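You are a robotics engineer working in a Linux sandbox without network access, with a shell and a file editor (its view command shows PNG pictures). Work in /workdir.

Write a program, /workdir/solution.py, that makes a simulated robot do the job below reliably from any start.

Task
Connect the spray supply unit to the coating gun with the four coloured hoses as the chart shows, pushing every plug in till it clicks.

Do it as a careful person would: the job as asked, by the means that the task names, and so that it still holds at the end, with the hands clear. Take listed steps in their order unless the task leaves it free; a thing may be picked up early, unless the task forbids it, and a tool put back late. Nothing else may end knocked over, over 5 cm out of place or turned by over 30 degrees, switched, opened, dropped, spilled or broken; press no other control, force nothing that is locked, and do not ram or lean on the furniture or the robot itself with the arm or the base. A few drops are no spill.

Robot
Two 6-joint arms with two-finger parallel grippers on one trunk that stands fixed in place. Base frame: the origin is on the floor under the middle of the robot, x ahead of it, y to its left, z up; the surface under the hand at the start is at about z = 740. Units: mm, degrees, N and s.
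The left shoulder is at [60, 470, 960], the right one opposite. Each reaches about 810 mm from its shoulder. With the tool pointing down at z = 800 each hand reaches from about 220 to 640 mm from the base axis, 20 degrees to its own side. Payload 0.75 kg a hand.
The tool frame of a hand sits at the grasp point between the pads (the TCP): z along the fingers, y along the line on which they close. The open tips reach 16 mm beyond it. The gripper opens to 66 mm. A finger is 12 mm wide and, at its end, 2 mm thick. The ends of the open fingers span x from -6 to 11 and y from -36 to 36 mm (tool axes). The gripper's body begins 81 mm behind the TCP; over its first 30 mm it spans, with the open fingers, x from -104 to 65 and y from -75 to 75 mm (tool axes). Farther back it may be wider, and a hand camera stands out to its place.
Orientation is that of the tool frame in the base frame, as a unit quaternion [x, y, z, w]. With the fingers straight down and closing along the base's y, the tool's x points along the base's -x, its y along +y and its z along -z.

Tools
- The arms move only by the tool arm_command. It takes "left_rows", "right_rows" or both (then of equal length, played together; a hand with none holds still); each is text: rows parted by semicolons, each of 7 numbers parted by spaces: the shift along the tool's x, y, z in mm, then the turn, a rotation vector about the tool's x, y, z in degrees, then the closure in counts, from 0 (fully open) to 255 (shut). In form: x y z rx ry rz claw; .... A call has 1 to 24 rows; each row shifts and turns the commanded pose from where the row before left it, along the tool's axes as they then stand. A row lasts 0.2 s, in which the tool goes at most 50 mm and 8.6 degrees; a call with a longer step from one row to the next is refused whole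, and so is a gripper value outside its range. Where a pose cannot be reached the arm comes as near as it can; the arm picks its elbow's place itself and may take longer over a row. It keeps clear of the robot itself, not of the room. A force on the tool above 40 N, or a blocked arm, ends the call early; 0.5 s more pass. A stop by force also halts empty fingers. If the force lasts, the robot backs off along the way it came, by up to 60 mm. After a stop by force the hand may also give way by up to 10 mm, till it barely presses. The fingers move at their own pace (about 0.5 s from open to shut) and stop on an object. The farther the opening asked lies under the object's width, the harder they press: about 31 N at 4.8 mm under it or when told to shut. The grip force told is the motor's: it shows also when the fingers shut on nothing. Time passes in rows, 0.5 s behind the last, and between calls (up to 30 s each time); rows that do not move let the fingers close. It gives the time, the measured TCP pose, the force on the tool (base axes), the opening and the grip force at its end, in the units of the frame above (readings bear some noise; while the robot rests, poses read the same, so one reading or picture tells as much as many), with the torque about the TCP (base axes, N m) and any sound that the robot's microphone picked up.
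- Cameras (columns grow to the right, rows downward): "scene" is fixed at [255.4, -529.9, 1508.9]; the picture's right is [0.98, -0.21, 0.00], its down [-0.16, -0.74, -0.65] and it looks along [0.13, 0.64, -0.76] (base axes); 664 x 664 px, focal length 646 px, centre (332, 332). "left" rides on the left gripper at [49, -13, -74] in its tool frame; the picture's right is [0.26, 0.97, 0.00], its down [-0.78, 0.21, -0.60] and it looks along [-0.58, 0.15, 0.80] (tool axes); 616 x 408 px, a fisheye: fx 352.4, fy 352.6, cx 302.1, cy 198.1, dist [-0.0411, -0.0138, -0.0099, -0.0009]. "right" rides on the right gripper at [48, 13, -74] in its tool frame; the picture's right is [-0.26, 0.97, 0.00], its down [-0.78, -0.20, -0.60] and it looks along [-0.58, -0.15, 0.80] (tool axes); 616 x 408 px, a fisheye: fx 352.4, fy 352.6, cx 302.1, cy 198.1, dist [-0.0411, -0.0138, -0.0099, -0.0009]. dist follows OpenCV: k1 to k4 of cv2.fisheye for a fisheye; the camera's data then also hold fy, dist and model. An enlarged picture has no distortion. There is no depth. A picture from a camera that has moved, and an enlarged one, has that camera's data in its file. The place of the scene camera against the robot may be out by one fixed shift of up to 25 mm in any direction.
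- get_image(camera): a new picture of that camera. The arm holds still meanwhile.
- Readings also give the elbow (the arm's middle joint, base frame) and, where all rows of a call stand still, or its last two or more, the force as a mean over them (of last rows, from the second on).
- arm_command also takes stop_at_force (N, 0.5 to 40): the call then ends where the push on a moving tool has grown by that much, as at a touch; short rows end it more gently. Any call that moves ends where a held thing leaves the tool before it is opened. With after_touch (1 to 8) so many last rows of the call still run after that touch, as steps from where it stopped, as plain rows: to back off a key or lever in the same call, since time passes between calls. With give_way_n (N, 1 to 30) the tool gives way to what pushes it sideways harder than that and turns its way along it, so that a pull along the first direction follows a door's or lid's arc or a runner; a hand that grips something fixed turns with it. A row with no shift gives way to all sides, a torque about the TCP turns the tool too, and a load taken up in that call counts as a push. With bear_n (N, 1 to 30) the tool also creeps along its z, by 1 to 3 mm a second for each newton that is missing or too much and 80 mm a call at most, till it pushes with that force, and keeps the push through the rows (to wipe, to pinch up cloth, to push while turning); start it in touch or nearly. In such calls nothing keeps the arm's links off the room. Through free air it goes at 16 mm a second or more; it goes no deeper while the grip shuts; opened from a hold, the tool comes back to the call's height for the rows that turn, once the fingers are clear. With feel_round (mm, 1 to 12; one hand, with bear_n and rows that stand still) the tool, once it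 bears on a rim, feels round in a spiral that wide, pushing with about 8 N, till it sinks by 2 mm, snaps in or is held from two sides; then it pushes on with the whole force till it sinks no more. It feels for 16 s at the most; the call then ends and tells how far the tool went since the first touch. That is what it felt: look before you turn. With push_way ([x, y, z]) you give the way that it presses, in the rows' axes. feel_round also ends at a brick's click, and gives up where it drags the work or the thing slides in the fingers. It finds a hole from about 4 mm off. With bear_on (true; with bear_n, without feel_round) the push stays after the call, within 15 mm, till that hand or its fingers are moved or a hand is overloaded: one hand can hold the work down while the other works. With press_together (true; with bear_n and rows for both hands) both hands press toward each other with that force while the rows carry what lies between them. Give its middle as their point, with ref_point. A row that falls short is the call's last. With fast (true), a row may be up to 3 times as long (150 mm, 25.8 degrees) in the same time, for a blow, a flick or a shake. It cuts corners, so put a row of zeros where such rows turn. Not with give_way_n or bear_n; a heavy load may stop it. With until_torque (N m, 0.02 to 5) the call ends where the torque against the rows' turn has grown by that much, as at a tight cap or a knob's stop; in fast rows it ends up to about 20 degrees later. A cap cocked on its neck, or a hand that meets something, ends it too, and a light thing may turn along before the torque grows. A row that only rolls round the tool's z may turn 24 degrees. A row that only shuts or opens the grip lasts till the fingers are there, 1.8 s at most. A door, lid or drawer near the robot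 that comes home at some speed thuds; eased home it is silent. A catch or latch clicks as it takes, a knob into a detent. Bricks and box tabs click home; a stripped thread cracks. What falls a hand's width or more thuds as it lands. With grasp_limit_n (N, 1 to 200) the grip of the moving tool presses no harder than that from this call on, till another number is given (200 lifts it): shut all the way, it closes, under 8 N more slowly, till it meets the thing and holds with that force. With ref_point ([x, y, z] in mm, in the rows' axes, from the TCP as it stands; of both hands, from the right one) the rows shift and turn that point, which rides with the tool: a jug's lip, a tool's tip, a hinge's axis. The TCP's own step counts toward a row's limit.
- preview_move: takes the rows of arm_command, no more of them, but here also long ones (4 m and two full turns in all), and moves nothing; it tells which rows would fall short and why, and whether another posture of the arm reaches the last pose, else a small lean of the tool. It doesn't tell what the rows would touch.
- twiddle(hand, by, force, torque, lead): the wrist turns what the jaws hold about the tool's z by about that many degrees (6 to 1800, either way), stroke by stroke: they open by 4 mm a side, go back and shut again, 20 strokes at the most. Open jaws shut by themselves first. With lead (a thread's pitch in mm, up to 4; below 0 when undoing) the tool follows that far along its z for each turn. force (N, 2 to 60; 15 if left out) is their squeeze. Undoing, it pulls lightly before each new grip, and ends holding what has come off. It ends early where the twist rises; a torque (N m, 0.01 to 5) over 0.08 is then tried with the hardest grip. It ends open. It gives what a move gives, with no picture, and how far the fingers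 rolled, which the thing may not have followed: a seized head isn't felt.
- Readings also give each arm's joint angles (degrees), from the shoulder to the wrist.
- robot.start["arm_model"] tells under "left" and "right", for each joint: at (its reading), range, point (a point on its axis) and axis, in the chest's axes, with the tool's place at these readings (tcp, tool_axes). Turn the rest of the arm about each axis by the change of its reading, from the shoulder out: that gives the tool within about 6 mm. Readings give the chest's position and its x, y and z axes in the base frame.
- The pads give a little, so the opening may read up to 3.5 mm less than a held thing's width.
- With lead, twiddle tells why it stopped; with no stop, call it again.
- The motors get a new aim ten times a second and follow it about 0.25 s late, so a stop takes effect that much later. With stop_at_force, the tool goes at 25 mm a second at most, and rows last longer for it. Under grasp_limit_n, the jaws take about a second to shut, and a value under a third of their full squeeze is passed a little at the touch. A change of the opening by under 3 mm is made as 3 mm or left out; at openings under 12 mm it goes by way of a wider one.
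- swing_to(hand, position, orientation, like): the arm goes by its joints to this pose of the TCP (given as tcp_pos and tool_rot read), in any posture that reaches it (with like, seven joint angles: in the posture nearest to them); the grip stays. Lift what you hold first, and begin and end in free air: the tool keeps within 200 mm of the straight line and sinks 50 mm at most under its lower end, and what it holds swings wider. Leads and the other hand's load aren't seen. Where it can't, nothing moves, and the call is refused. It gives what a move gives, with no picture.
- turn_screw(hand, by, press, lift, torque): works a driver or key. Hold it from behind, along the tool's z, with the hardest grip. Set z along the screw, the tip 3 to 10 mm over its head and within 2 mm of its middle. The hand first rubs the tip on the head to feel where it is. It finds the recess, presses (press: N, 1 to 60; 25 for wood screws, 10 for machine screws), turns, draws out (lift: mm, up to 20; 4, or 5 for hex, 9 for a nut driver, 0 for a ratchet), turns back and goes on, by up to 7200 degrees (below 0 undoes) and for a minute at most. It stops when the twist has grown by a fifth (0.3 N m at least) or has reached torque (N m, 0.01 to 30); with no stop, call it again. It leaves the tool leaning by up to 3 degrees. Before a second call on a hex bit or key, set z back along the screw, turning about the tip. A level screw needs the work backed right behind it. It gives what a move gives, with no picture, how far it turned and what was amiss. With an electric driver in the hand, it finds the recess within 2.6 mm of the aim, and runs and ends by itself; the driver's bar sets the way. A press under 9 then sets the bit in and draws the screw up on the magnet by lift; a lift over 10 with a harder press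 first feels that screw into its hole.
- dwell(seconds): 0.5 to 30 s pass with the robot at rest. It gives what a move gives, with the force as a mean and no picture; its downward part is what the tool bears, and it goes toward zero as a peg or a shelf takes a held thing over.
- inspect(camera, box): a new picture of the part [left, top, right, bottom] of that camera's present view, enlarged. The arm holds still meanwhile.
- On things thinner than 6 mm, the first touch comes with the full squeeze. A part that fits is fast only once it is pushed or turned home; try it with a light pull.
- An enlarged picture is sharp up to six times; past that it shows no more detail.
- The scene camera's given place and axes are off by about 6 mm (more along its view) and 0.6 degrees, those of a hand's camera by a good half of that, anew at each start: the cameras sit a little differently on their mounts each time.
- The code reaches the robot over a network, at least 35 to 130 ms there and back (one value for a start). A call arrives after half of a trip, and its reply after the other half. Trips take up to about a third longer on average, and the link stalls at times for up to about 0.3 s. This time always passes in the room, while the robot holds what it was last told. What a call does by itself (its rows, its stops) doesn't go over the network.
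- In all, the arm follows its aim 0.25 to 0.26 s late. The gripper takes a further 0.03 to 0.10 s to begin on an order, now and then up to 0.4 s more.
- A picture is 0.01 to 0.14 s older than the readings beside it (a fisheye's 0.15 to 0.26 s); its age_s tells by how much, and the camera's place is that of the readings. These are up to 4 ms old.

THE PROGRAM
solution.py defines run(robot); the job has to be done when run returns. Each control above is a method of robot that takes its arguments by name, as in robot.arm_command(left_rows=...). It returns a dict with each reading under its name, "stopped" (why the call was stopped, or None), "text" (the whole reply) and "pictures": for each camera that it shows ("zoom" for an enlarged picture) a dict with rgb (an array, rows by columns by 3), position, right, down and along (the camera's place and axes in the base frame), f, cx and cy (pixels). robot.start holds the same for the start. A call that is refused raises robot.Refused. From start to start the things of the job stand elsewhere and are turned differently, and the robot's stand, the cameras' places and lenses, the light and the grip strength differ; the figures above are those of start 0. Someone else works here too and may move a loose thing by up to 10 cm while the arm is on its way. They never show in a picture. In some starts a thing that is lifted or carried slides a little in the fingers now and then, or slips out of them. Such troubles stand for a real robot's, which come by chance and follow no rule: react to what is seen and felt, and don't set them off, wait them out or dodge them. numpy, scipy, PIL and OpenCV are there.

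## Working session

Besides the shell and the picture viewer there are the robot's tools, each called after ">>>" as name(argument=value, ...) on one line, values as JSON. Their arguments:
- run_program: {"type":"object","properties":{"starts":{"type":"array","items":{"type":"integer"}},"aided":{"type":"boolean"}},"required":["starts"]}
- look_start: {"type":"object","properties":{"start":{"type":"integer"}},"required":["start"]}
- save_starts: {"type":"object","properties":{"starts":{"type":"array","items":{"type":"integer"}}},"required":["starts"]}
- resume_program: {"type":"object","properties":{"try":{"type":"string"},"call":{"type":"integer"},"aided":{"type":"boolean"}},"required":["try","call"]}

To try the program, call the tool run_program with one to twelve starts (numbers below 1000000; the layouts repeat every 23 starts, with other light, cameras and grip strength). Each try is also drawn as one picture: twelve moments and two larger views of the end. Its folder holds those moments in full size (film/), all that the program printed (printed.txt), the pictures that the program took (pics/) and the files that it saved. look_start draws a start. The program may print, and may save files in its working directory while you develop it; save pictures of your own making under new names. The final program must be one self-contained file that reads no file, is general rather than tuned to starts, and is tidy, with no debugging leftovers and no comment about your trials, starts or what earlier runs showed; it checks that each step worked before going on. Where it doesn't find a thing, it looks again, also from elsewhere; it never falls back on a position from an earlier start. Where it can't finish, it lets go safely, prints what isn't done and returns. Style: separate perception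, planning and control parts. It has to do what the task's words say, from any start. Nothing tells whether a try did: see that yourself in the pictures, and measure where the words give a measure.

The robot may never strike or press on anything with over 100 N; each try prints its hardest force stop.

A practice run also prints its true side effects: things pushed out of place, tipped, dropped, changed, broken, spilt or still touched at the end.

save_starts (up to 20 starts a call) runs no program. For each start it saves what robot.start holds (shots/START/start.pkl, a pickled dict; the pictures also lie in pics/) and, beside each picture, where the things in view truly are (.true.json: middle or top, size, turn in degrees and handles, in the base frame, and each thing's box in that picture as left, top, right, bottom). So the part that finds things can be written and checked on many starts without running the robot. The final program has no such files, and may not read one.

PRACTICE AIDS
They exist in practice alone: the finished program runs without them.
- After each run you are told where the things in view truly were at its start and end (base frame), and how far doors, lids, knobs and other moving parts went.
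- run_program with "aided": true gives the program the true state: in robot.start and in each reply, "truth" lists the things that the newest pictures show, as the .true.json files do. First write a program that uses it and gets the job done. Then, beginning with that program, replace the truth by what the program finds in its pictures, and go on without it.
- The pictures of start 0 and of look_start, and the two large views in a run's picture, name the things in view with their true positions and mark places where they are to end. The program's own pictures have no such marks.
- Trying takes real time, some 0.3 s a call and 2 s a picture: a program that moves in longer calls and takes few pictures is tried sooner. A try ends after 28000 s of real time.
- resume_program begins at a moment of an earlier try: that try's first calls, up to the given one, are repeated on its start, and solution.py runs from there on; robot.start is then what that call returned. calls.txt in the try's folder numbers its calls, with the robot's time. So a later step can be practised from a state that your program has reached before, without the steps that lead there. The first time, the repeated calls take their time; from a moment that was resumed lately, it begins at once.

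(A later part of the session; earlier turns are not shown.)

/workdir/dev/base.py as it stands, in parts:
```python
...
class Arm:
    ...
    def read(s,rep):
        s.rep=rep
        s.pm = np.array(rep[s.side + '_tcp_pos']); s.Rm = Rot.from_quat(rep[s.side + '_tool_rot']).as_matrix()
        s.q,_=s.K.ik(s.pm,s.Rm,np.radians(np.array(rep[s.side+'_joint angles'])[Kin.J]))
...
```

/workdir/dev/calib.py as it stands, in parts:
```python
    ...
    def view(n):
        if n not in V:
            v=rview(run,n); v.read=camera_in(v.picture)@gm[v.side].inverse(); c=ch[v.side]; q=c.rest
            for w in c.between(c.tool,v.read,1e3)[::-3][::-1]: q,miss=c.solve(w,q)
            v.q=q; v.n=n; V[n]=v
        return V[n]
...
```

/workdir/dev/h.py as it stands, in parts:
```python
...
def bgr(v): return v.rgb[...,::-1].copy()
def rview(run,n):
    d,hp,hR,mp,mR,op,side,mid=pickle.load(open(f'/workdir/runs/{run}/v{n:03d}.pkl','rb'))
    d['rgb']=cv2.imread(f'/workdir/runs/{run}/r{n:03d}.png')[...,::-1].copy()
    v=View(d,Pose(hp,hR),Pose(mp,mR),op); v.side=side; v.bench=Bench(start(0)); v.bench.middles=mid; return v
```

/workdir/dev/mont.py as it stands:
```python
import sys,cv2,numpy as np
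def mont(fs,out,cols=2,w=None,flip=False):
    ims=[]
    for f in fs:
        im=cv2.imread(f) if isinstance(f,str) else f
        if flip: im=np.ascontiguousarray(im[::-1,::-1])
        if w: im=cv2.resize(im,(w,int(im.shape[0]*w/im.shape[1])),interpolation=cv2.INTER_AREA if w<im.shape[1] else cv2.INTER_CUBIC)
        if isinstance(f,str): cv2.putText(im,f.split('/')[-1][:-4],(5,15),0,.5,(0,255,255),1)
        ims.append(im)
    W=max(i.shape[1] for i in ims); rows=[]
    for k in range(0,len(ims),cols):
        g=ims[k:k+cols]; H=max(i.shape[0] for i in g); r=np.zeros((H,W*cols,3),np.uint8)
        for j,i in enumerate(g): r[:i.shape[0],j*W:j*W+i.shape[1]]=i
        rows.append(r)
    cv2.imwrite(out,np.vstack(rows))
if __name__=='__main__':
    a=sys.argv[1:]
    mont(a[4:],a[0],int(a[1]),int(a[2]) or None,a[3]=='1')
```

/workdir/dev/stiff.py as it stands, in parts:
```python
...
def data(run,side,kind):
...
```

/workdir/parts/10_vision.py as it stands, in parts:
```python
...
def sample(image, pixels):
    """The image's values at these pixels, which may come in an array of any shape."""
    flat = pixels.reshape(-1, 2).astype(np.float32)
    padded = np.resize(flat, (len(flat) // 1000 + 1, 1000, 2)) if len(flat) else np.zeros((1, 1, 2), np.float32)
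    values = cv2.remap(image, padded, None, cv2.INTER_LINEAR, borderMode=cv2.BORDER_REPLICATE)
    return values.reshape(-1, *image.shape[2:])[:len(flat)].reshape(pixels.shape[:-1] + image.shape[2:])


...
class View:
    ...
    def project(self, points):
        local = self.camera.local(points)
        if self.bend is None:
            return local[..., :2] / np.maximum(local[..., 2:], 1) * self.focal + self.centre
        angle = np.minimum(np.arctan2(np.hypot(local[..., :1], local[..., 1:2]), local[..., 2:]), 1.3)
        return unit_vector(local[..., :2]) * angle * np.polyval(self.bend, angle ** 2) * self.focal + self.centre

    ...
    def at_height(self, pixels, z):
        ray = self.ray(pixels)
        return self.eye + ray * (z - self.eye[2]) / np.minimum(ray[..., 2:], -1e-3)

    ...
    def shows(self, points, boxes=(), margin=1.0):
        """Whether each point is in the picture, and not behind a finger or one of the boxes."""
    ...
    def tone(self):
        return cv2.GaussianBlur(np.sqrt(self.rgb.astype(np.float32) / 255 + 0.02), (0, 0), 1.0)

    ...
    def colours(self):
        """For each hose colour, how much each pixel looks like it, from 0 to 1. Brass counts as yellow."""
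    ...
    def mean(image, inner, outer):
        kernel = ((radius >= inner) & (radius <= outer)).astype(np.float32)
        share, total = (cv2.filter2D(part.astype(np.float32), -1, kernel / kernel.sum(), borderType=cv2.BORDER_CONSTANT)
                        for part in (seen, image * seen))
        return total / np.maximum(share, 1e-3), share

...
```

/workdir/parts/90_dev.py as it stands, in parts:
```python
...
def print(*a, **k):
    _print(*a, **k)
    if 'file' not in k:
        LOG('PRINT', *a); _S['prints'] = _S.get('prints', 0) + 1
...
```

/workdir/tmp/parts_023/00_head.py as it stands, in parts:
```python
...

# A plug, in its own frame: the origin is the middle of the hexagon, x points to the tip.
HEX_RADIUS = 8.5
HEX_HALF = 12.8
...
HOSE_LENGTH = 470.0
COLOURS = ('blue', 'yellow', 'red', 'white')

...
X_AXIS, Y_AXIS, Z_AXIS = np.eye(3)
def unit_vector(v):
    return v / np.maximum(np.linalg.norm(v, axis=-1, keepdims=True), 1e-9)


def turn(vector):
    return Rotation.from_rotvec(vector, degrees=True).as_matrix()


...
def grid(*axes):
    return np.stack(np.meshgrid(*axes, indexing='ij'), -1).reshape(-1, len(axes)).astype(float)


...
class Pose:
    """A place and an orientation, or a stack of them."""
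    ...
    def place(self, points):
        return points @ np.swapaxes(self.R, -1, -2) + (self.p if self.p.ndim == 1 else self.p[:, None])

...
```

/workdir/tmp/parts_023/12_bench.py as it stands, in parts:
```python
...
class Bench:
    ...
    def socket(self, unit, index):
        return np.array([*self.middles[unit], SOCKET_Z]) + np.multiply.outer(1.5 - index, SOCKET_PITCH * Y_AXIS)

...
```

View /workdir/tmp/a.jpg

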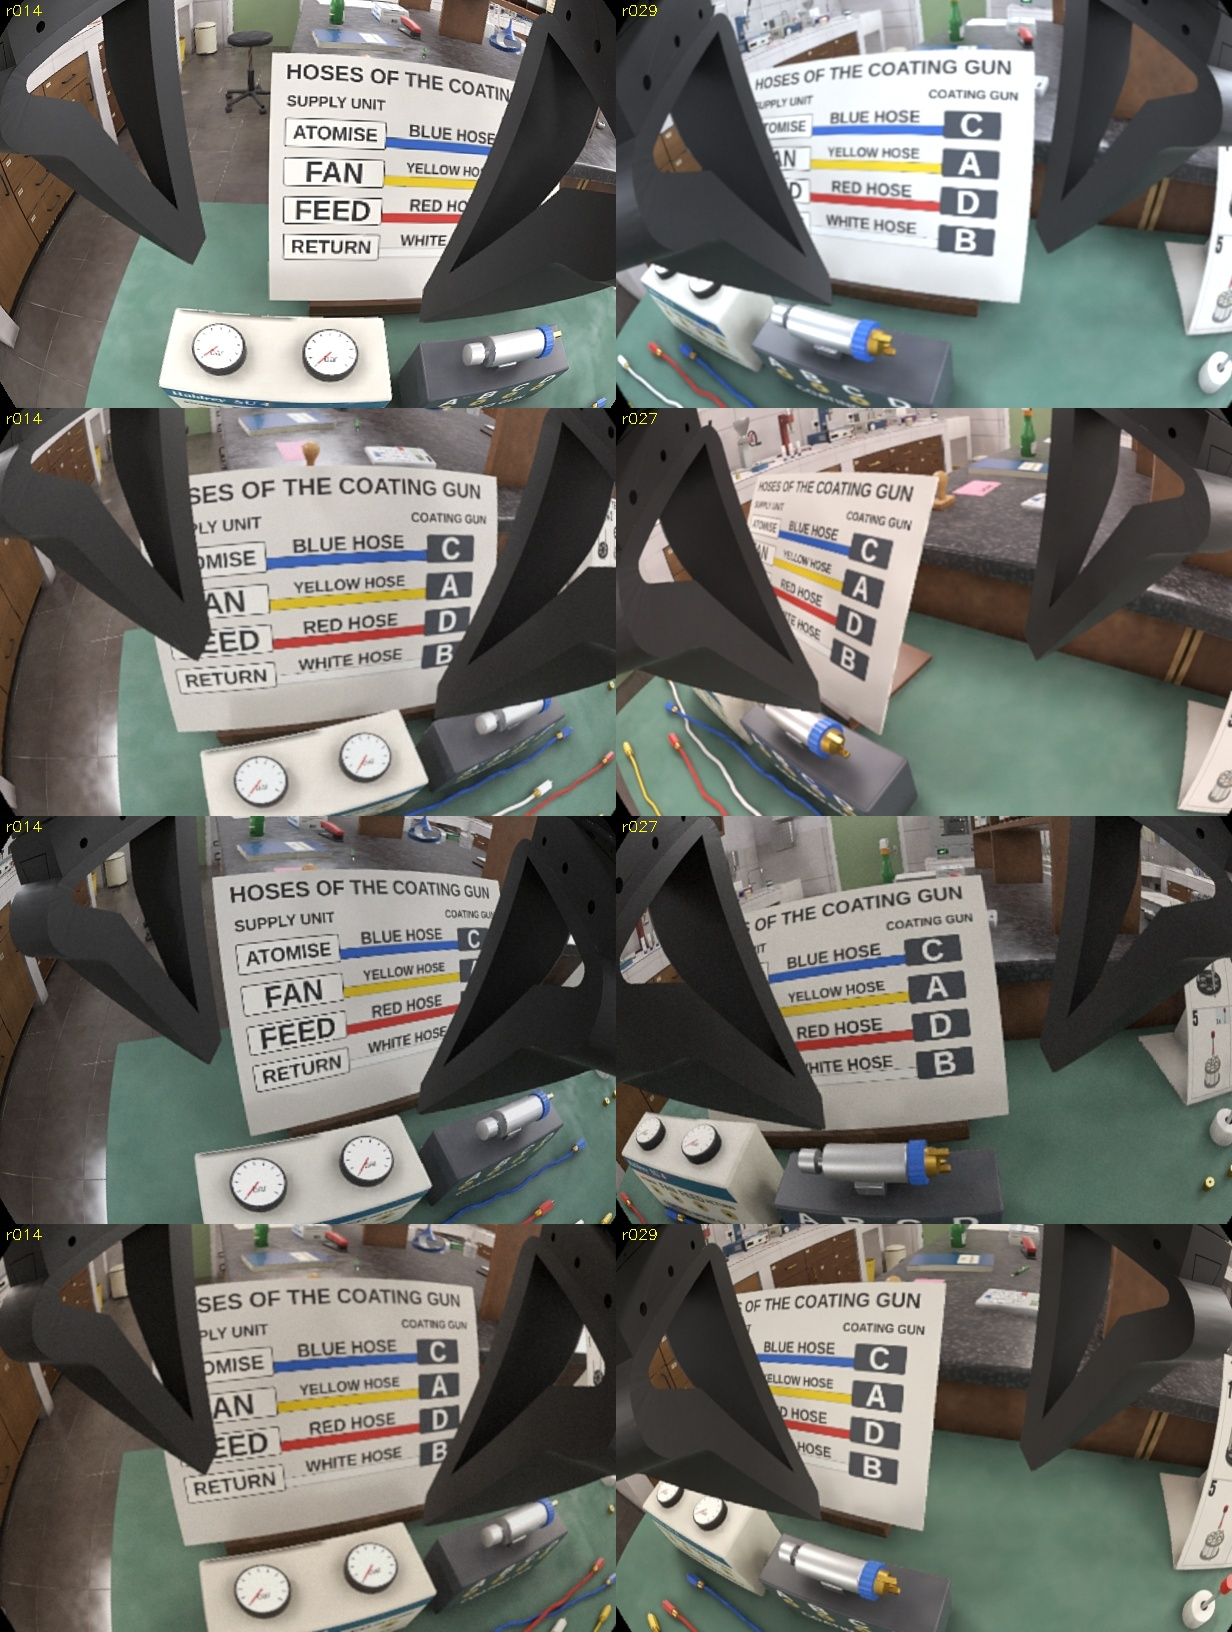

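View /workdir/tmp/b.jpg

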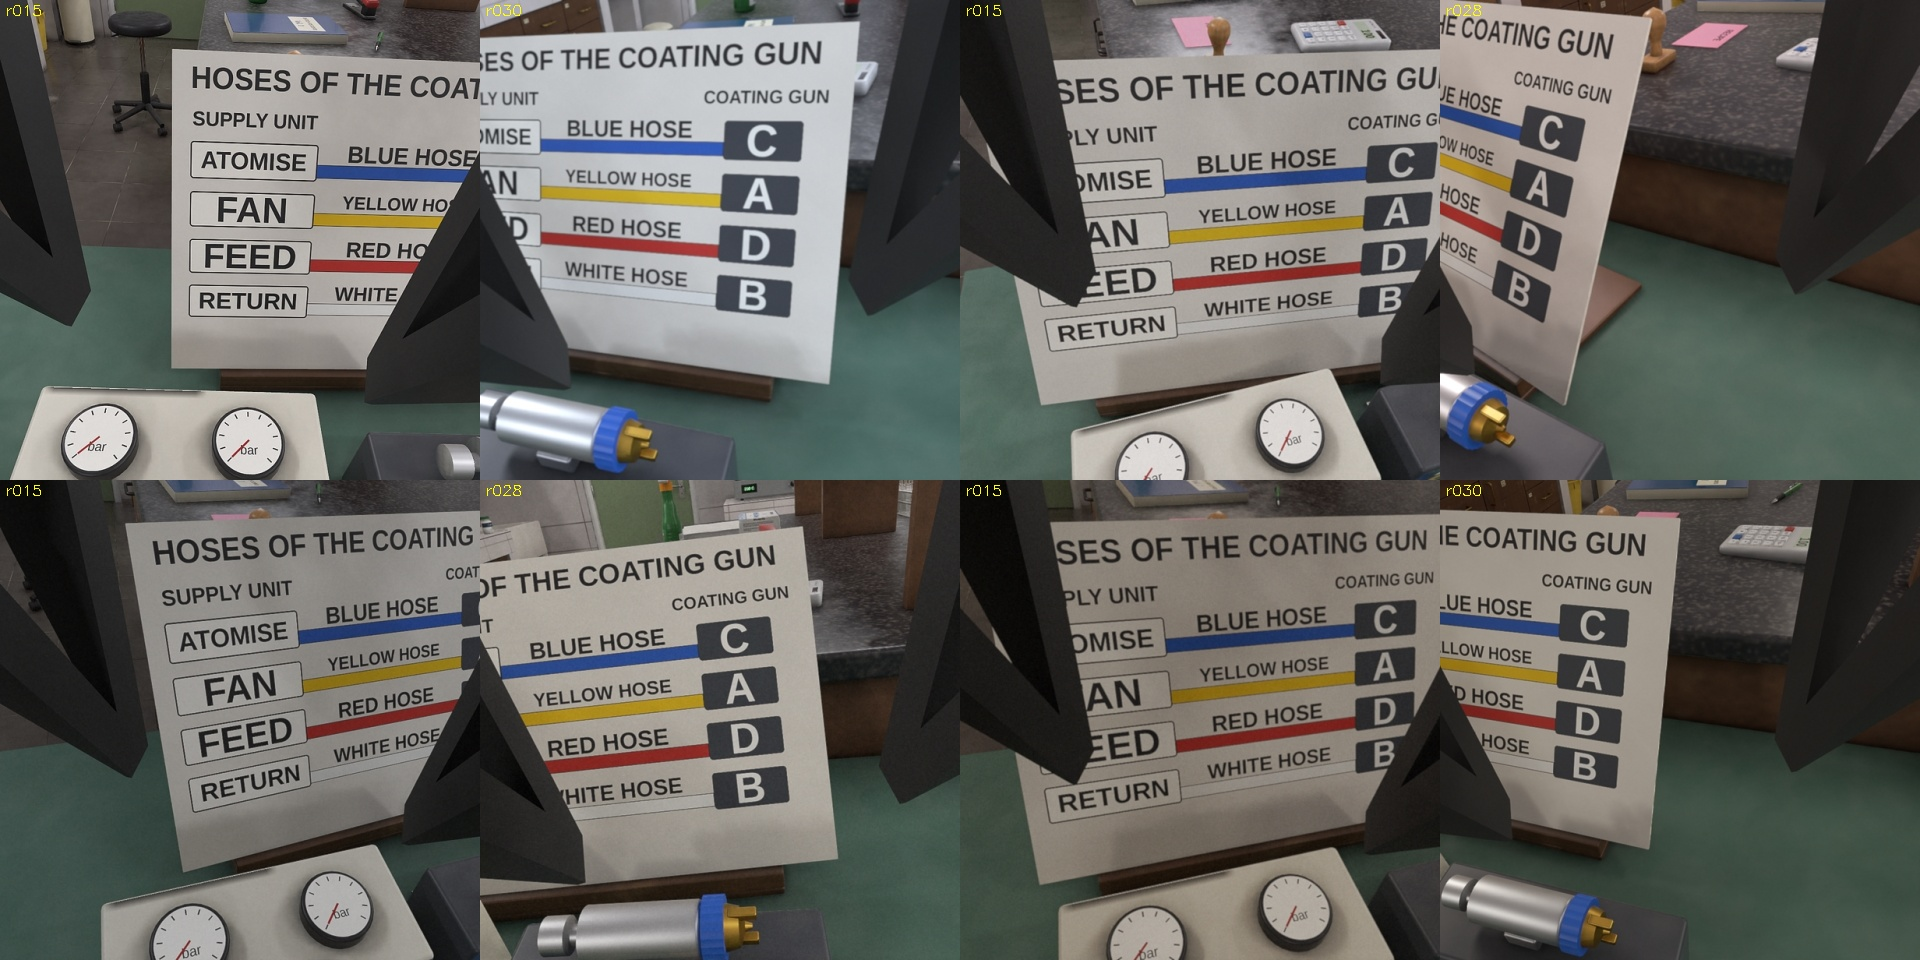

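```bash
cd /workdir/dev && python3 - <<'E'
from mont import mont
import glob,re
fs=[]
for s in (0,4,11,17):
    r=f'../runs/023_start{s}'
    L=open(r+'/log.txt').read()
    for n in re.findall(r'FACE \w+ (\d+)',L):
        fs.append(f'{r}/r{int(n):03d}.png')
mont(fs,'../tmp/b.jpg',4,400,True)
E
grep -A12 -i '"name": "[^"]*chart' ../shots/0/pics/*scene*.true.json | head -40
```

```text
(no output)
```

View /workdir/tmp/b.jpg

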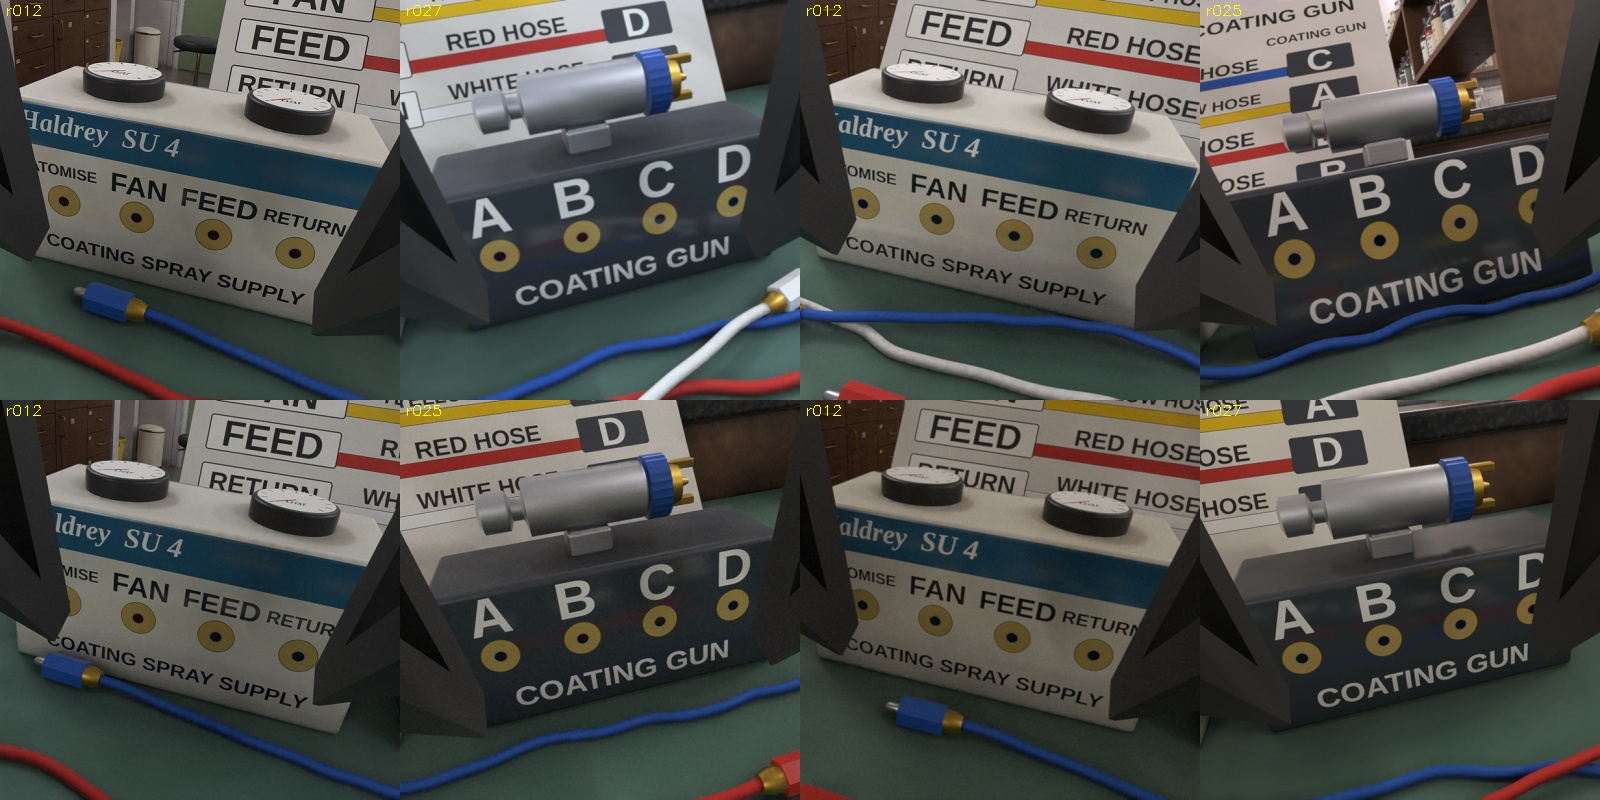

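```bash
cd /workdir/dev && cat > ch.py <<'E'
from h import *
import re
ims=[]
for s in (0,4,11,17):
    r=f'023_start{s}'
    L=open(f'../runs/{r}/log.txt').read()
    for u,n in re.findall(r'FACE (\w+) (\d+)',L):
        v=rview(r,int(n))
        c=v.bench.socket(u,1.5)
        ys=np.arange(100,-100,-1/3); zs=np.arange(50,-15,-1/3)
        P=c+grid([0],ys,zs).reshape(len(ys),len(zs),3).transpose(1,0,2)
        im=sample(bgr(v),v.project(P)).copy()
        for z in (12,40): im[int((50-z)*3),:]=(0,0,255)
        for y in (-92,-46,0,46,92): im[:,int((100-y)*3)]=(0,0,255)
        ims.append(im)
mont(ims,'../tmp/a.jpg',2)
E
python3 ch.py
```

```text
(no output)
```

View /workdir/tmp/a.jpg

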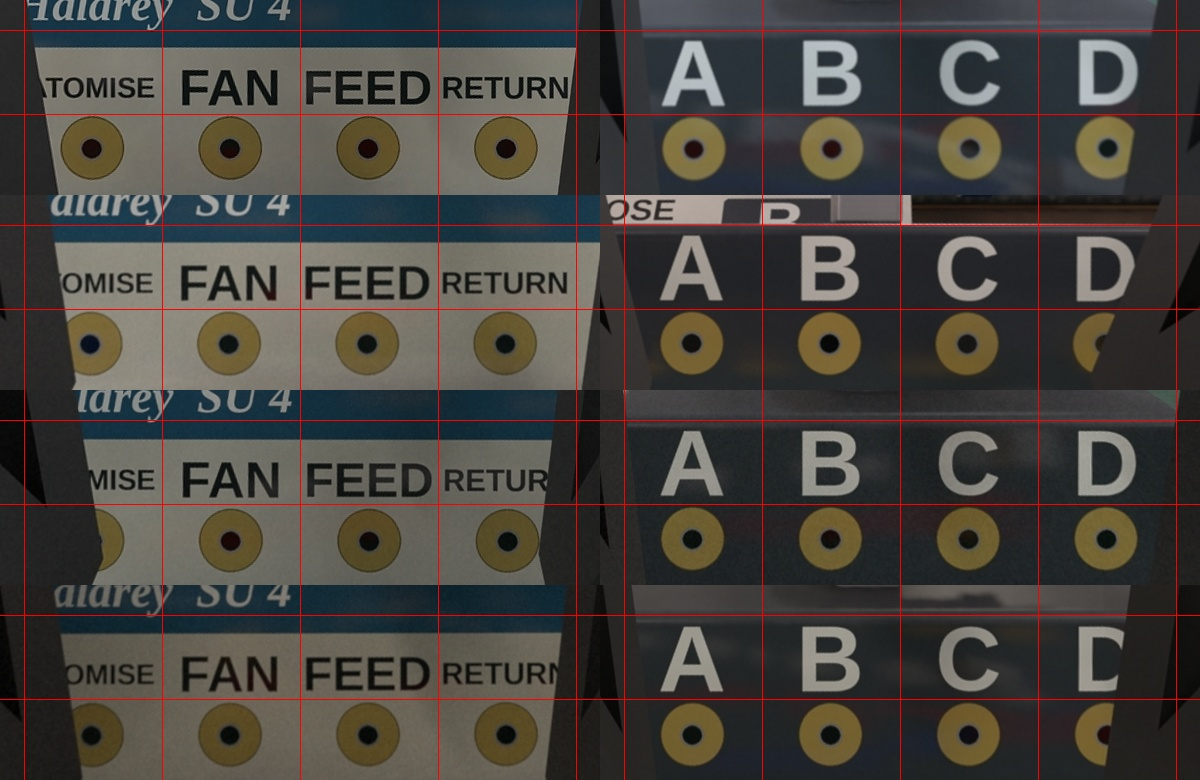

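```bash
cd /workdir && cat > parts/11_chart.py <<'E'


# ----- The chart

def rectangle(frame, size, step):
    """Rows of points over an upright rectangle round the frame's origin, in the order in which one reads."""
    ys, zs = (np.arange(side / 2, -side / 2 - 0.01, -step) for side in size)
    return frame.place(grid([0], ys, zs).reshape(len(ys), len(zs), 3).swapaxes(0, 1))


def label_points(socket, unit):
    """Points over the label above a socket."""
    return rectangle(Pose(socket + (13.5 + LABEL_SIZE[unit][1] / 2) * Z_AXIS), LABEL_SIZE[unit], 0.25)


def printed(view, points):
    return sample(view.tone[..., 1], view.project(points))


def chart_field(view, colour, unit, around):
    """Points over the field at the unit's end of the chart's bar in this colour; or None. The chart is near around."""
    points = rectangle(Pose(around, turn([0, CHART_LEAN, 0])), (800, 220), 2.0)
    pixels = view.project(points)
    paper = sample(view.tone, pixels).min(-1)
    count, parts = cv2.connectedComponents(((sample(view.colours[colour], pixels) > 0.5) & view.shows(points)).astype(np.uint8))
    bars = []
    for part in (parts == k for k in range(1, count)):
        if part.sum() > 80:
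            middle = points[part].mean(0)
            spreads, axes = np.linalg.eigh(np.cov(points[part].T))
            thickness, length = np.sqrt(12 * spreads[1:])
            beside = np.roll(part, 5, 0) | np.roll(part, -5, 0)
            if 6 < thickness < 20 and length > 3 * thickness and abs(axes[2, 2]) < 0.6:
                half = axes[:, 2] * np.sign(axes[1, 2]) * OUTWARD[unit] * length / 2
                bars.append((length * np.median(paper[beside & ~part]) ** 4, middle - half, middle + half))
    if not bars:
        return None
    _, inner, end = max(bars, key=lambda bar: bar[0])
    way = unit_vector(end - view.at_height(view.project(inner), end[2]))  # the bar is level
    board = turn([0, 0, -np.degrees(np.arctan(way[0] / way[1]))]) @ turn([0, CHART_LEAN, 0])
    return rectangle(Pose(end + way * (FIELD_SIZE[unit][0] / 2 - 8), board), FIELD_SIZE[unit], 0.5)


def likeness(print_on_chart, label):
    """How well the label, at whatever size, matches a part of the chart's print; up to 1."""
    chart, best = cv2.GaussianBlur(print_on_chart, (0, 0), 1.2), 0.0
    for scale, aspect in itertools.product(np.geomspace(0.45, 1.2, 21), (0.86, 0.93, 1, 1.07, 1.15)):
        sized = cv2.GaussianBlur(cv2.resize(label, None, fx=scale * aspect, fy=scale, interpolation=cv2.INTER_AREA), (0, 0), 1.0)
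        if np.all(np.less(sized.shape, chart.shape)):
            best = max(best, cv2.matchTemplate(chart, sized, cv2.TM_CCOEFF_NORMED).max())
    return best


def read_column(view, fields, labels):
    """For each hose colour, the index of the socket whose label the chart gives for it; None if that is unclear.

    The white bar hardly shows on the paper, so the white hose gets the socket that is left over.
    """
    scores = np.array([[likeness(printed(view, points), label) for label in labels] for points in fields.values()])
    indices = scores.argmax(1)
    if scores.max(1).min() < 0.7 or len(set(indices)) < len(fields):
        return None
    return {**dict(zip(fields, indices)), 'white': (set(range(len(labels))) - set(indices)).pop()}
E
python3 - <<'E'
import re
p='/workdir/parts/00_head.py'; s=open(p).read()
s=s.replace("""
# A plug, in its own""","""OUTWARD = {'supply': 1, 'gun': -1}  # the way along y that leads away from the other unit
LABEL_SIZE = {'supply': (45.0, 15.0), 'gun': (26.0, 25.0)}

# The chart leans back behind the units. Each of its bars joins two fields that name sockets.
CHART_LEAN = 15.0
FIELD_SIZE = {'supply': (150.0, 48.0), 'gun': (80.0, 48.0)}

# A plug, in its own""",1)
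open(p,'w').write(s)
E
cd dev && cat > ch.py <<'E'
from h import *
import re,h
if len(sys.argv)>1: h.CHART_LEAN=float(sys.argv[1])
ims=[]; best={}; data=[]
for s in (0,3,4,7,8,9,11,12,13,17,19,22):
    r=f'023_start{s}'
    L=open(f'../runs/{r}/log.txt').read()
    for (u,n),m in zip(re.findall(r'FACE (\w+) (\d+)',L),re.findall(r'CHART \w+ (\d+)',L)):
        v=rview(r,int(n))
        for k in range(4):
            P=label_points(v.bench.socket(u,k),u)
            if v.shows(P).all(): best[u,k]=printed(v,P)
        data.append((s,u,r,int(m)))
print(sorted(best))
tot=[]
for s,u,r,m in data:
    labels=[best.get((u,k),best[u,1][::-1].copy()) for k in range(4)]
    for v in (rview(r,m-1),):
        around=v.bench.socket(u,1.5)+[215,-40,110]
        t=time.time()
        F={c:chart_field(v,c,u,around) for c in COLOURS[:3]}
        if any(f is None for f in F.values()): print(s,u,'missing',[f is None for f in F.values()]); continue
        sc=np.array([[likeness(printed(v,P),l) for l in labels] for P in F.values()])
        z=rview(r,m); sz=np.array([[likeness(printed(z,P),l) for l in labels] for P in F.values()])
        print(s,u,sc.ravel(),sz.max(1),['%.2f'%v.shows(P).mean() for P in F.values()],'%.1f'%(time.time()-t))
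        tot.append(sc.max(1))
        ims.append(np.hstack([cv2.resize(sample(bgr(v),v.project(P)),(200,64)) for P in F.values()]))
print(np.mean(tot))
mont(ims,'../tmp/a.jpg',2)
E
python3 ch.py
```

```text
[('gun', 0), ('gun', 1), ('gun', 2), ('gun', 3), ('supply', 1), ('supply', 2), ('supply', 3)]
0 supply [0.53 0.53 0.58 0.6  0.53 0.95 0.42 0.47 0.56 0.5  0.77 0.61] [0.6  0.96 0.73] ['1.00', '1.00', '1.00'] 2.2
0 gun [0.48 0.67 0.93 0.75 0.94 0.55 0.48 0.45 0.55 0.76 0.74 0.93] [0.98 0.98 0.97] ['1.00', '1.00', '1.00'] 1.3
3 supply [0.56 0.54 0.53 0.67 0.49 0.53 0.4  0.44 0.43 0.43 0.5  0.59] [0.61 0.59 0.58] ['0.59', '0.55', '0.54'] 2.3
3 gun [0.43 0.62 0.88 0.72 0.89 0.52 0.47 0.42 0.52 0.72 0.7  0.88] [0.95 0.95 0.94] ['1.00', '1.00', '1.00'] 1.5
4 supply [0.42 0.44 0.58 0.68 0.48 0.39 0.33 0.56 0.44 0.39 0.31 0.59] [0.6  0.52 0.64] ['0.47', '0.48', '0.66'] 2.2
4 gun missing [False, False, True]
7 supply [0.5  0.54 0.55 0.65 0.54 0.94 0.44 0.49 0.56 0.5  0.88 0.59] [0.6  0.95 0.85] ['0.97', '1.00', '1.00'] 2.2
7 gun [0.45 0.67 0.94 0.76 0.95 0.59 0.49 0.44 0.54 0.75 0.72 0.94] [0.98 0.98 0.98] ['1.00', '1.00', '1.00'] 1.3
8 supply [0.51 0.54 0.58 0.63 0.53 0.95 0.44 0.46 0.56 0.52 0.9  0.54] [0.61 0.95 0.91] ['0.83', '0.84', '0.85'] 2.3
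8 gun [0.46 0.65 0.93 0.75 0.92 0.56 0.48 0.48 0.55 0.73 0.72 0.92] [0.94 0.93 0.92] ['1.00', '1.00', '1.00'] 1.3
9 supply [0.51 0.5  0.57 0.63 0.52 0.96 0.4  0.51 0.58 0.56 0.84 0.55] [0.6  0.97 0.74] ['0.72', '0.72', '0.73'] 2.2
9 gun [0.52 0.65 0.91 0.75 0.89 0.55 0.48 0.53 0.57 0.62 0.58 0.75] [0.94 0.89 0.71] ['1.00', '1.00', '1.00'] 1.3
11 supply [0.53 0.53 0.57 0.65 0.53 0.94 0.44 0.5  0.58 0.48 0.8  0.61] [0.6  0.94 0.73] ['0.93', '0.96', '1.00'] 2.2
11 gun [0.46 0.68 0.96 0.76 0.96 0.57 0.48 0.47 0.55 0.79 0.76 0.96] [0.99 0.99 0.98] ['1.00', '1.00', '1.00'] 1.3
12 supply [0.52 0.54 0.57 0.64 0.52 0.94 0.41 0.55 0.61 0.52 0.87 0.61] [0.59 0.96 0.84] ['1.00', '1.00', '1.00'] 2.5
12 gun [0.51 0.68 0.95 0.77 0.95 0.56 0.49 0.52 0.55 0.75 0.72 0.9 ] [0.97 0.96 0.87] ['1.00', '1.00', '1.00'] 1.4
13 supply [0.52 0.56 0.56 0.67 0.52 0.95 0.41 0.47 0.56 0.54 0.85 0.56] [0.61 0.97 0.79] ['1.00', '1.00', '1.00'] 2.3
13 gun [0.52 0.67 0.94 0.76 0.92 0.57 0.5  0.54 0.58 0.67 0.63 0.8 ] [0.96 0.92 0.76] ['1.00', '1.00', '1.00'] 1.3
17 supply [0.48 0.47 0.57 0.62 0.51 0.41 0.4  0.49 0.42 0.39 0.36 0.58] [0.61 0.49 0.59] ['0.49', '0.49', '0.61'] 2.3
17 gun [0.5  0.66 0.92 0.75 0.91 0.55 0.48 0.48 0.54 0.72 0.69 0.87] [0.95 0.93 0.84] ['1.00', '1.00', '1.00'] 1.3
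19 supply [0.53 0.55 0.5  0.69 0.53 0.91 0.42 0.47 0.56 0.49 0.84 0.53] [0.6  0.93 0.84] ['1.00', '1.00', '1.00'] 2.2
19 gun [0.46 0.68 0.95 0.77 0.96 0.59 0.48 0.49 0.54 0.77 0.77 0.95] [0.99 0.99 0.96] ['0.77', '0.78', '0.82'] 1.3
22 supply [0.52 0.55 0.56 0.62 0.53 0.95 0.41 0.5  0.54 0.53 0.86 0.58] [0.62 0.96 0.9 ] ['0.85', '0.85', '0.84'] 2.5
22 gun [0.46 0.66 0.92 0.75 0.93 0.56 0.46 0.44 0.54 0.76 0.74 0.92] [0.97 0.96 0.96] ['1.00', '1.00', '1.00'] 1.3
0.83313316
```

View /workdir/tmp/a.jpg

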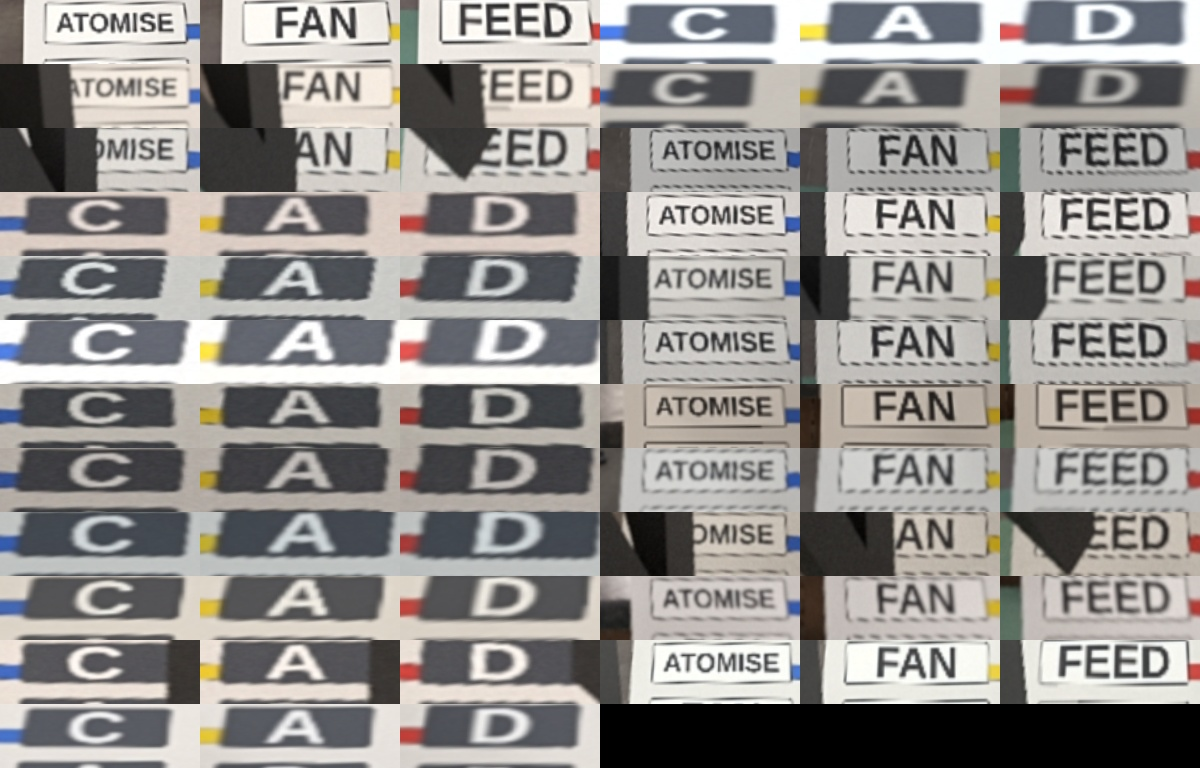

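```bash
cd /workdir && python3 - <<'E'
p='/workdir/parts/11_chart.py'; s=open(p).read()
a=s.index('def chart_field'); b=s.index('def likeness')
s=s[:a]+'''def chart_bar(view, colour, around):
    """The left and the right end of what shows of the chart's bar in this colour; or None. The chart is near around."""
    points = rectangle(Pose(around, turn([0, CHART_LEAN, 0])), (800, 220), 2.0)
    pixels = view.project(points)
    paper = sample(view.tone, pixels).min(-1)
    coloured = (sample(view.colours[colour], pixels) > 0.5) & view.shows(points)
    count, parts = cv2.connectedComponents(coloured.astype(np.uint8))
    bars = {}
    for part in (parts == k for k in range(1, count)):
        if part.sum() > 80:
            spreads, axes = np.linalg.eigh(np.cov(points[part].T))
            thickness, length = np.sqrt(12 * spreads[1:].clip(0))
            beside = (np.roll(part, 5, 0) | np.roll(part, -5, 0)) & ~part
            if 6 < thickness < 20 and length > 3 * thickness and abs(axes[2, 2]) < 0.6:
                half = axes[:, 2] * np.sign(axes[1, 2]) * length / 2
                bars[length * np.median(paper[beside]) ** 4] = points[part].mean(0) + [half, -half]
    return bars[max(bars)] if bars else None


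def chart_fields(view, unit, around):
    """For each colour whose bar shows, points over the field that names its socket on the unit."""
    bars = {colour: chart_bar(view, colour, around) for colour in VIVID}
    bars = {colour: ends[::OUTWARD[unit]] for colour, ends in bars.items() if ends is not None}
    if not bars:
        return {}
    level = [end - view.at_height(view.project(other), end[2]) for end, other in bars.values()]
    way = unit_vector(sum(each * (each @ each) for each in level))
    board = turn([0, 0, -np.degrees(np.arctan(way[0] / way[1]))]) @ turn([0, CHART_LEAN, 0])
    offset = way * (FIELD_SIZE[unit][0] / 2 - 8) + 4 * Z_AXIS
    return {colour: rectangle(Pose(end + offset, board), FIELD_SIZE[unit], 0.5) for colour, (end, _) in bars.items()}


'''+s[b:]
open(p,'w').write(s)
p='/workdir/parts/00_head.py'; s=open(p).read()
s=s.replace("COLOURS = ('blue', 'yellow', 'red', 'white')","VIVID = ('blue', 'yellow', 'red')  # the fourth hose is white").replace("(150.0, 48.0), 'gun': (80.0, 48.0)","(150.0, 52.0), 'gun': (80.0, 52.0)")
open(p,'w').write(s)
E
grep -n COLOURS parts/*.py dev/*.py | head; cd dev; sed -i "s/F={c:chart_field(v,c,u,around) for c in COLOURS\[:3\]}/F=chart_fields(v,u,around)/; s/if any(f is None for f in F.values()): print(s,u,'missing',\[f is None for f in F.values()\])/if len(F)<3: print(s,u,'missing')/" ch.py; sed -i 's/^        print(s,u,sc.ravel()/        if len(sys.argv)<2: print(s,u,sc.ravel()/; s/tot.append(sc.max(1))/tot.append(np.r_[sc.max(1),sz.max(1)])/; s/print(np.mean(tot))/print(np.mean(tot,0))/' ch.py; for l in 10 15 20 25; do python3 ch.py $l | tail -1 & [ $l = 15 ] && wait; done; wait
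```

```text
dev/ch.py:21:        F={c:chart_field(v,c,u,around) for c in COLOURS[:3]}
dev/t2.py:3:D={c:[] for c in COLOURS}
[0.78 0.88 0.87 0.76 0.89 0.89]
[0.78 0.89 0.88 0.78 0.9  0.9 ]
[0.79 0.89 0.88 0.79 0.92 0.91]
[0.79 0.89 0.88 0.78 0.91 0.91]
```

```bash
cd /workdir && sed -i 's/^CHART_LEAN = 15.0/CHART_LEAN = 19.0/' parts/00_head.py && cd dev && python3 ch.py
```

```text
[('gun', 0), ('gun', 1), ('gun', 2), ('gun', 3), ('supply', 1), ('supply', 2), ('supply', 3)]
0 supply [0.54 0.53 0.58 0.6  0.53 0.95 0.42 0.46 0.55 0.51 0.92 0.59] [0.61 0.96 0.93] ['1.00', '1.00', '1.00'] 3.4
0 gun [0.48 0.67 0.93 0.75 0.94 0.55 0.48 0.45 0.55 0.77 0.74 0.94] [0.98 0.99 0.97] ['1.00', '1.00', '1.00'] 2.0
3 supply [0.56 0.54 0.53 0.67 0.49 0.53 0.4  0.6  0.43 0.42 0.5  0.59] [0.6  0.6  0.59] ['0.58', '0.56', '0.54'] 3.4
3 gun [0.44 0.63 0.89 0.72 0.9  0.52 0.47 0.42 0.51 0.73 0.71 0.89] [0.96 0.96 0.96] ['1.00', '1.00', '1.00'] 1.8
4 supply [0.43 0.45 0.58 0.68 0.49 0.39 0.33 0.53 0.44 0.4  0.39 0.57] [0.6  0.5  0.61] ['0.47', '0.48', '0.64'] 3.1
4 gun missing
7 supply [0.52 0.54 0.55 0.65 0.54 0.95 0.44 0.48 0.56 0.51 0.93 0.57] [0.61 0.96 0.94] ['0.98', '1.00', '1.00'] 3.6
7 gun [0.46 0.67 0.94 0.76 0.95 0.59 0.48 0.44 0.53 0.76 0.73 0.93] [0.98 0.98 0.98] ['1.00', '1.00', '1.00'] 1.4
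8 supply [0.52 0.54 0.58 0.63 0.53 0.95 0.44 0.48 0.55 0.52 0.92 0.53] [0.6  0.95 0.94] ['0.81', '0.83', '0.86'] 2.3
8 gun [0.46 0.67 0.95 0.76 0.94 0.57 0.48 0.47 0.54 0.76 0.74 0.93] [0.96 0.96 0.95] ['1.00', '1.00', '1.00'] 1.4
9 supply [0.51 0.5  0.57 0.63 0.53 0.96 0.4  0.48 0.58 0.57 0.93 0.57] [0.61 0.98 0.96] ['0.72', '0.71', '0.73'] 2.3
9 gun [0.52 0.66 0.92 0.76 0.92 0.56 0.47 0.52 0.56 0.73 0.73 0.91] [0.96 0.95 0.94] ['1.00', '1.00', '1.00'] 1.4
11 supply [0.54 0.53 0.57 0.65 0.53 0.94 0.44 0.49 0.57 0.52 0.93 0.59] [0.6  0.95 0.94] ['0.95', '0.96', '1.00'] 2.3
11 gun [0.47 0.68 0.96 0.76 0.96 0.58 0.48 0.46 0.54 0.79 0.77 0.95] [0.99 0.99 0.98] ['1.00', '1.00', '1.00'] 1.4
12 supply [0.52 0.53 0.57 0.64 0.52 0.94 0.44 0.54 0.61 0.53 0.89 0.58] [0.6  0.96 0.94] ['1.00', '1.00', '1.00'] 3.6
12 gun [0.51 0.69 0.96 0.77 0.96 0.57 0.48 0.51 0.55 0.77 0.75 0.95] [0.98 0.98 0.97] ['1.00', '1.00', '1.00'] 2.2
13 supply [0.52 0.56 0.56 0.68 0.52 0.95 0.42 0.46 0.57 0.56 0.93 0.56] [0.61 0.97 0.95] ['1.00', '1.00', '1.00'] 3.7
13 gun [0.52 0.68 0.95 0.77 0.95 0.57 0.49 0.54 0.56 0.76 0.74 0.94] [0.97 0.96 0.97] ['1.00', '1.00', '1.00'] 2.3
17 supply [0.48 0.47 0.57 0.62 0.51 0.41 0.4  0.47 0.41 0.41 0.4  0.56] [0.6  0.49 0.56] ['0.48', '0.50', '0.60'] 3.1
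17 gun [0.51 0.67 0.93 0.76 0.93 0.56 0.49 0.48 0.53 0.75 0.74 0.92] [0.97 0.97 0.95] ['1.00', '1.00', '1.00'] 2.1
19 supply [0.54 0.55 0.5  0.69 0.53 0.91 0.43 0.49 0.56 0.5  0.9  0.52] [0.6  0.95 0.94] ['1.00', '1.00', '1.00'] 3.1
19 gun [0.46 0.68 0.95 0.77 0.96 0.59 0.48 0.47 0.54 0.78 0.77 0.94] [0.98 0.99 0.97] ['0.79', '0.78', '0.82'] 1.5
22 supply [0.53 0.55 0.56 0.62 0.53 0.94 0.43 0.49 0.53 0.53 0.91 0.61] [0.61 0.95 0.93] ['0.87', '0.86', '0.83'] 2.5
22 gun [0.46 0.66 0.93 0.76 0.94 0.57 0.46 0.44 0.54 0.76 0.74 0.94] [0.97 0.97 0.97] ['1.00', '1.00', '1.00'] 1.6
[0.79 0.89 0.88 0.78 0.91 0.91]
```

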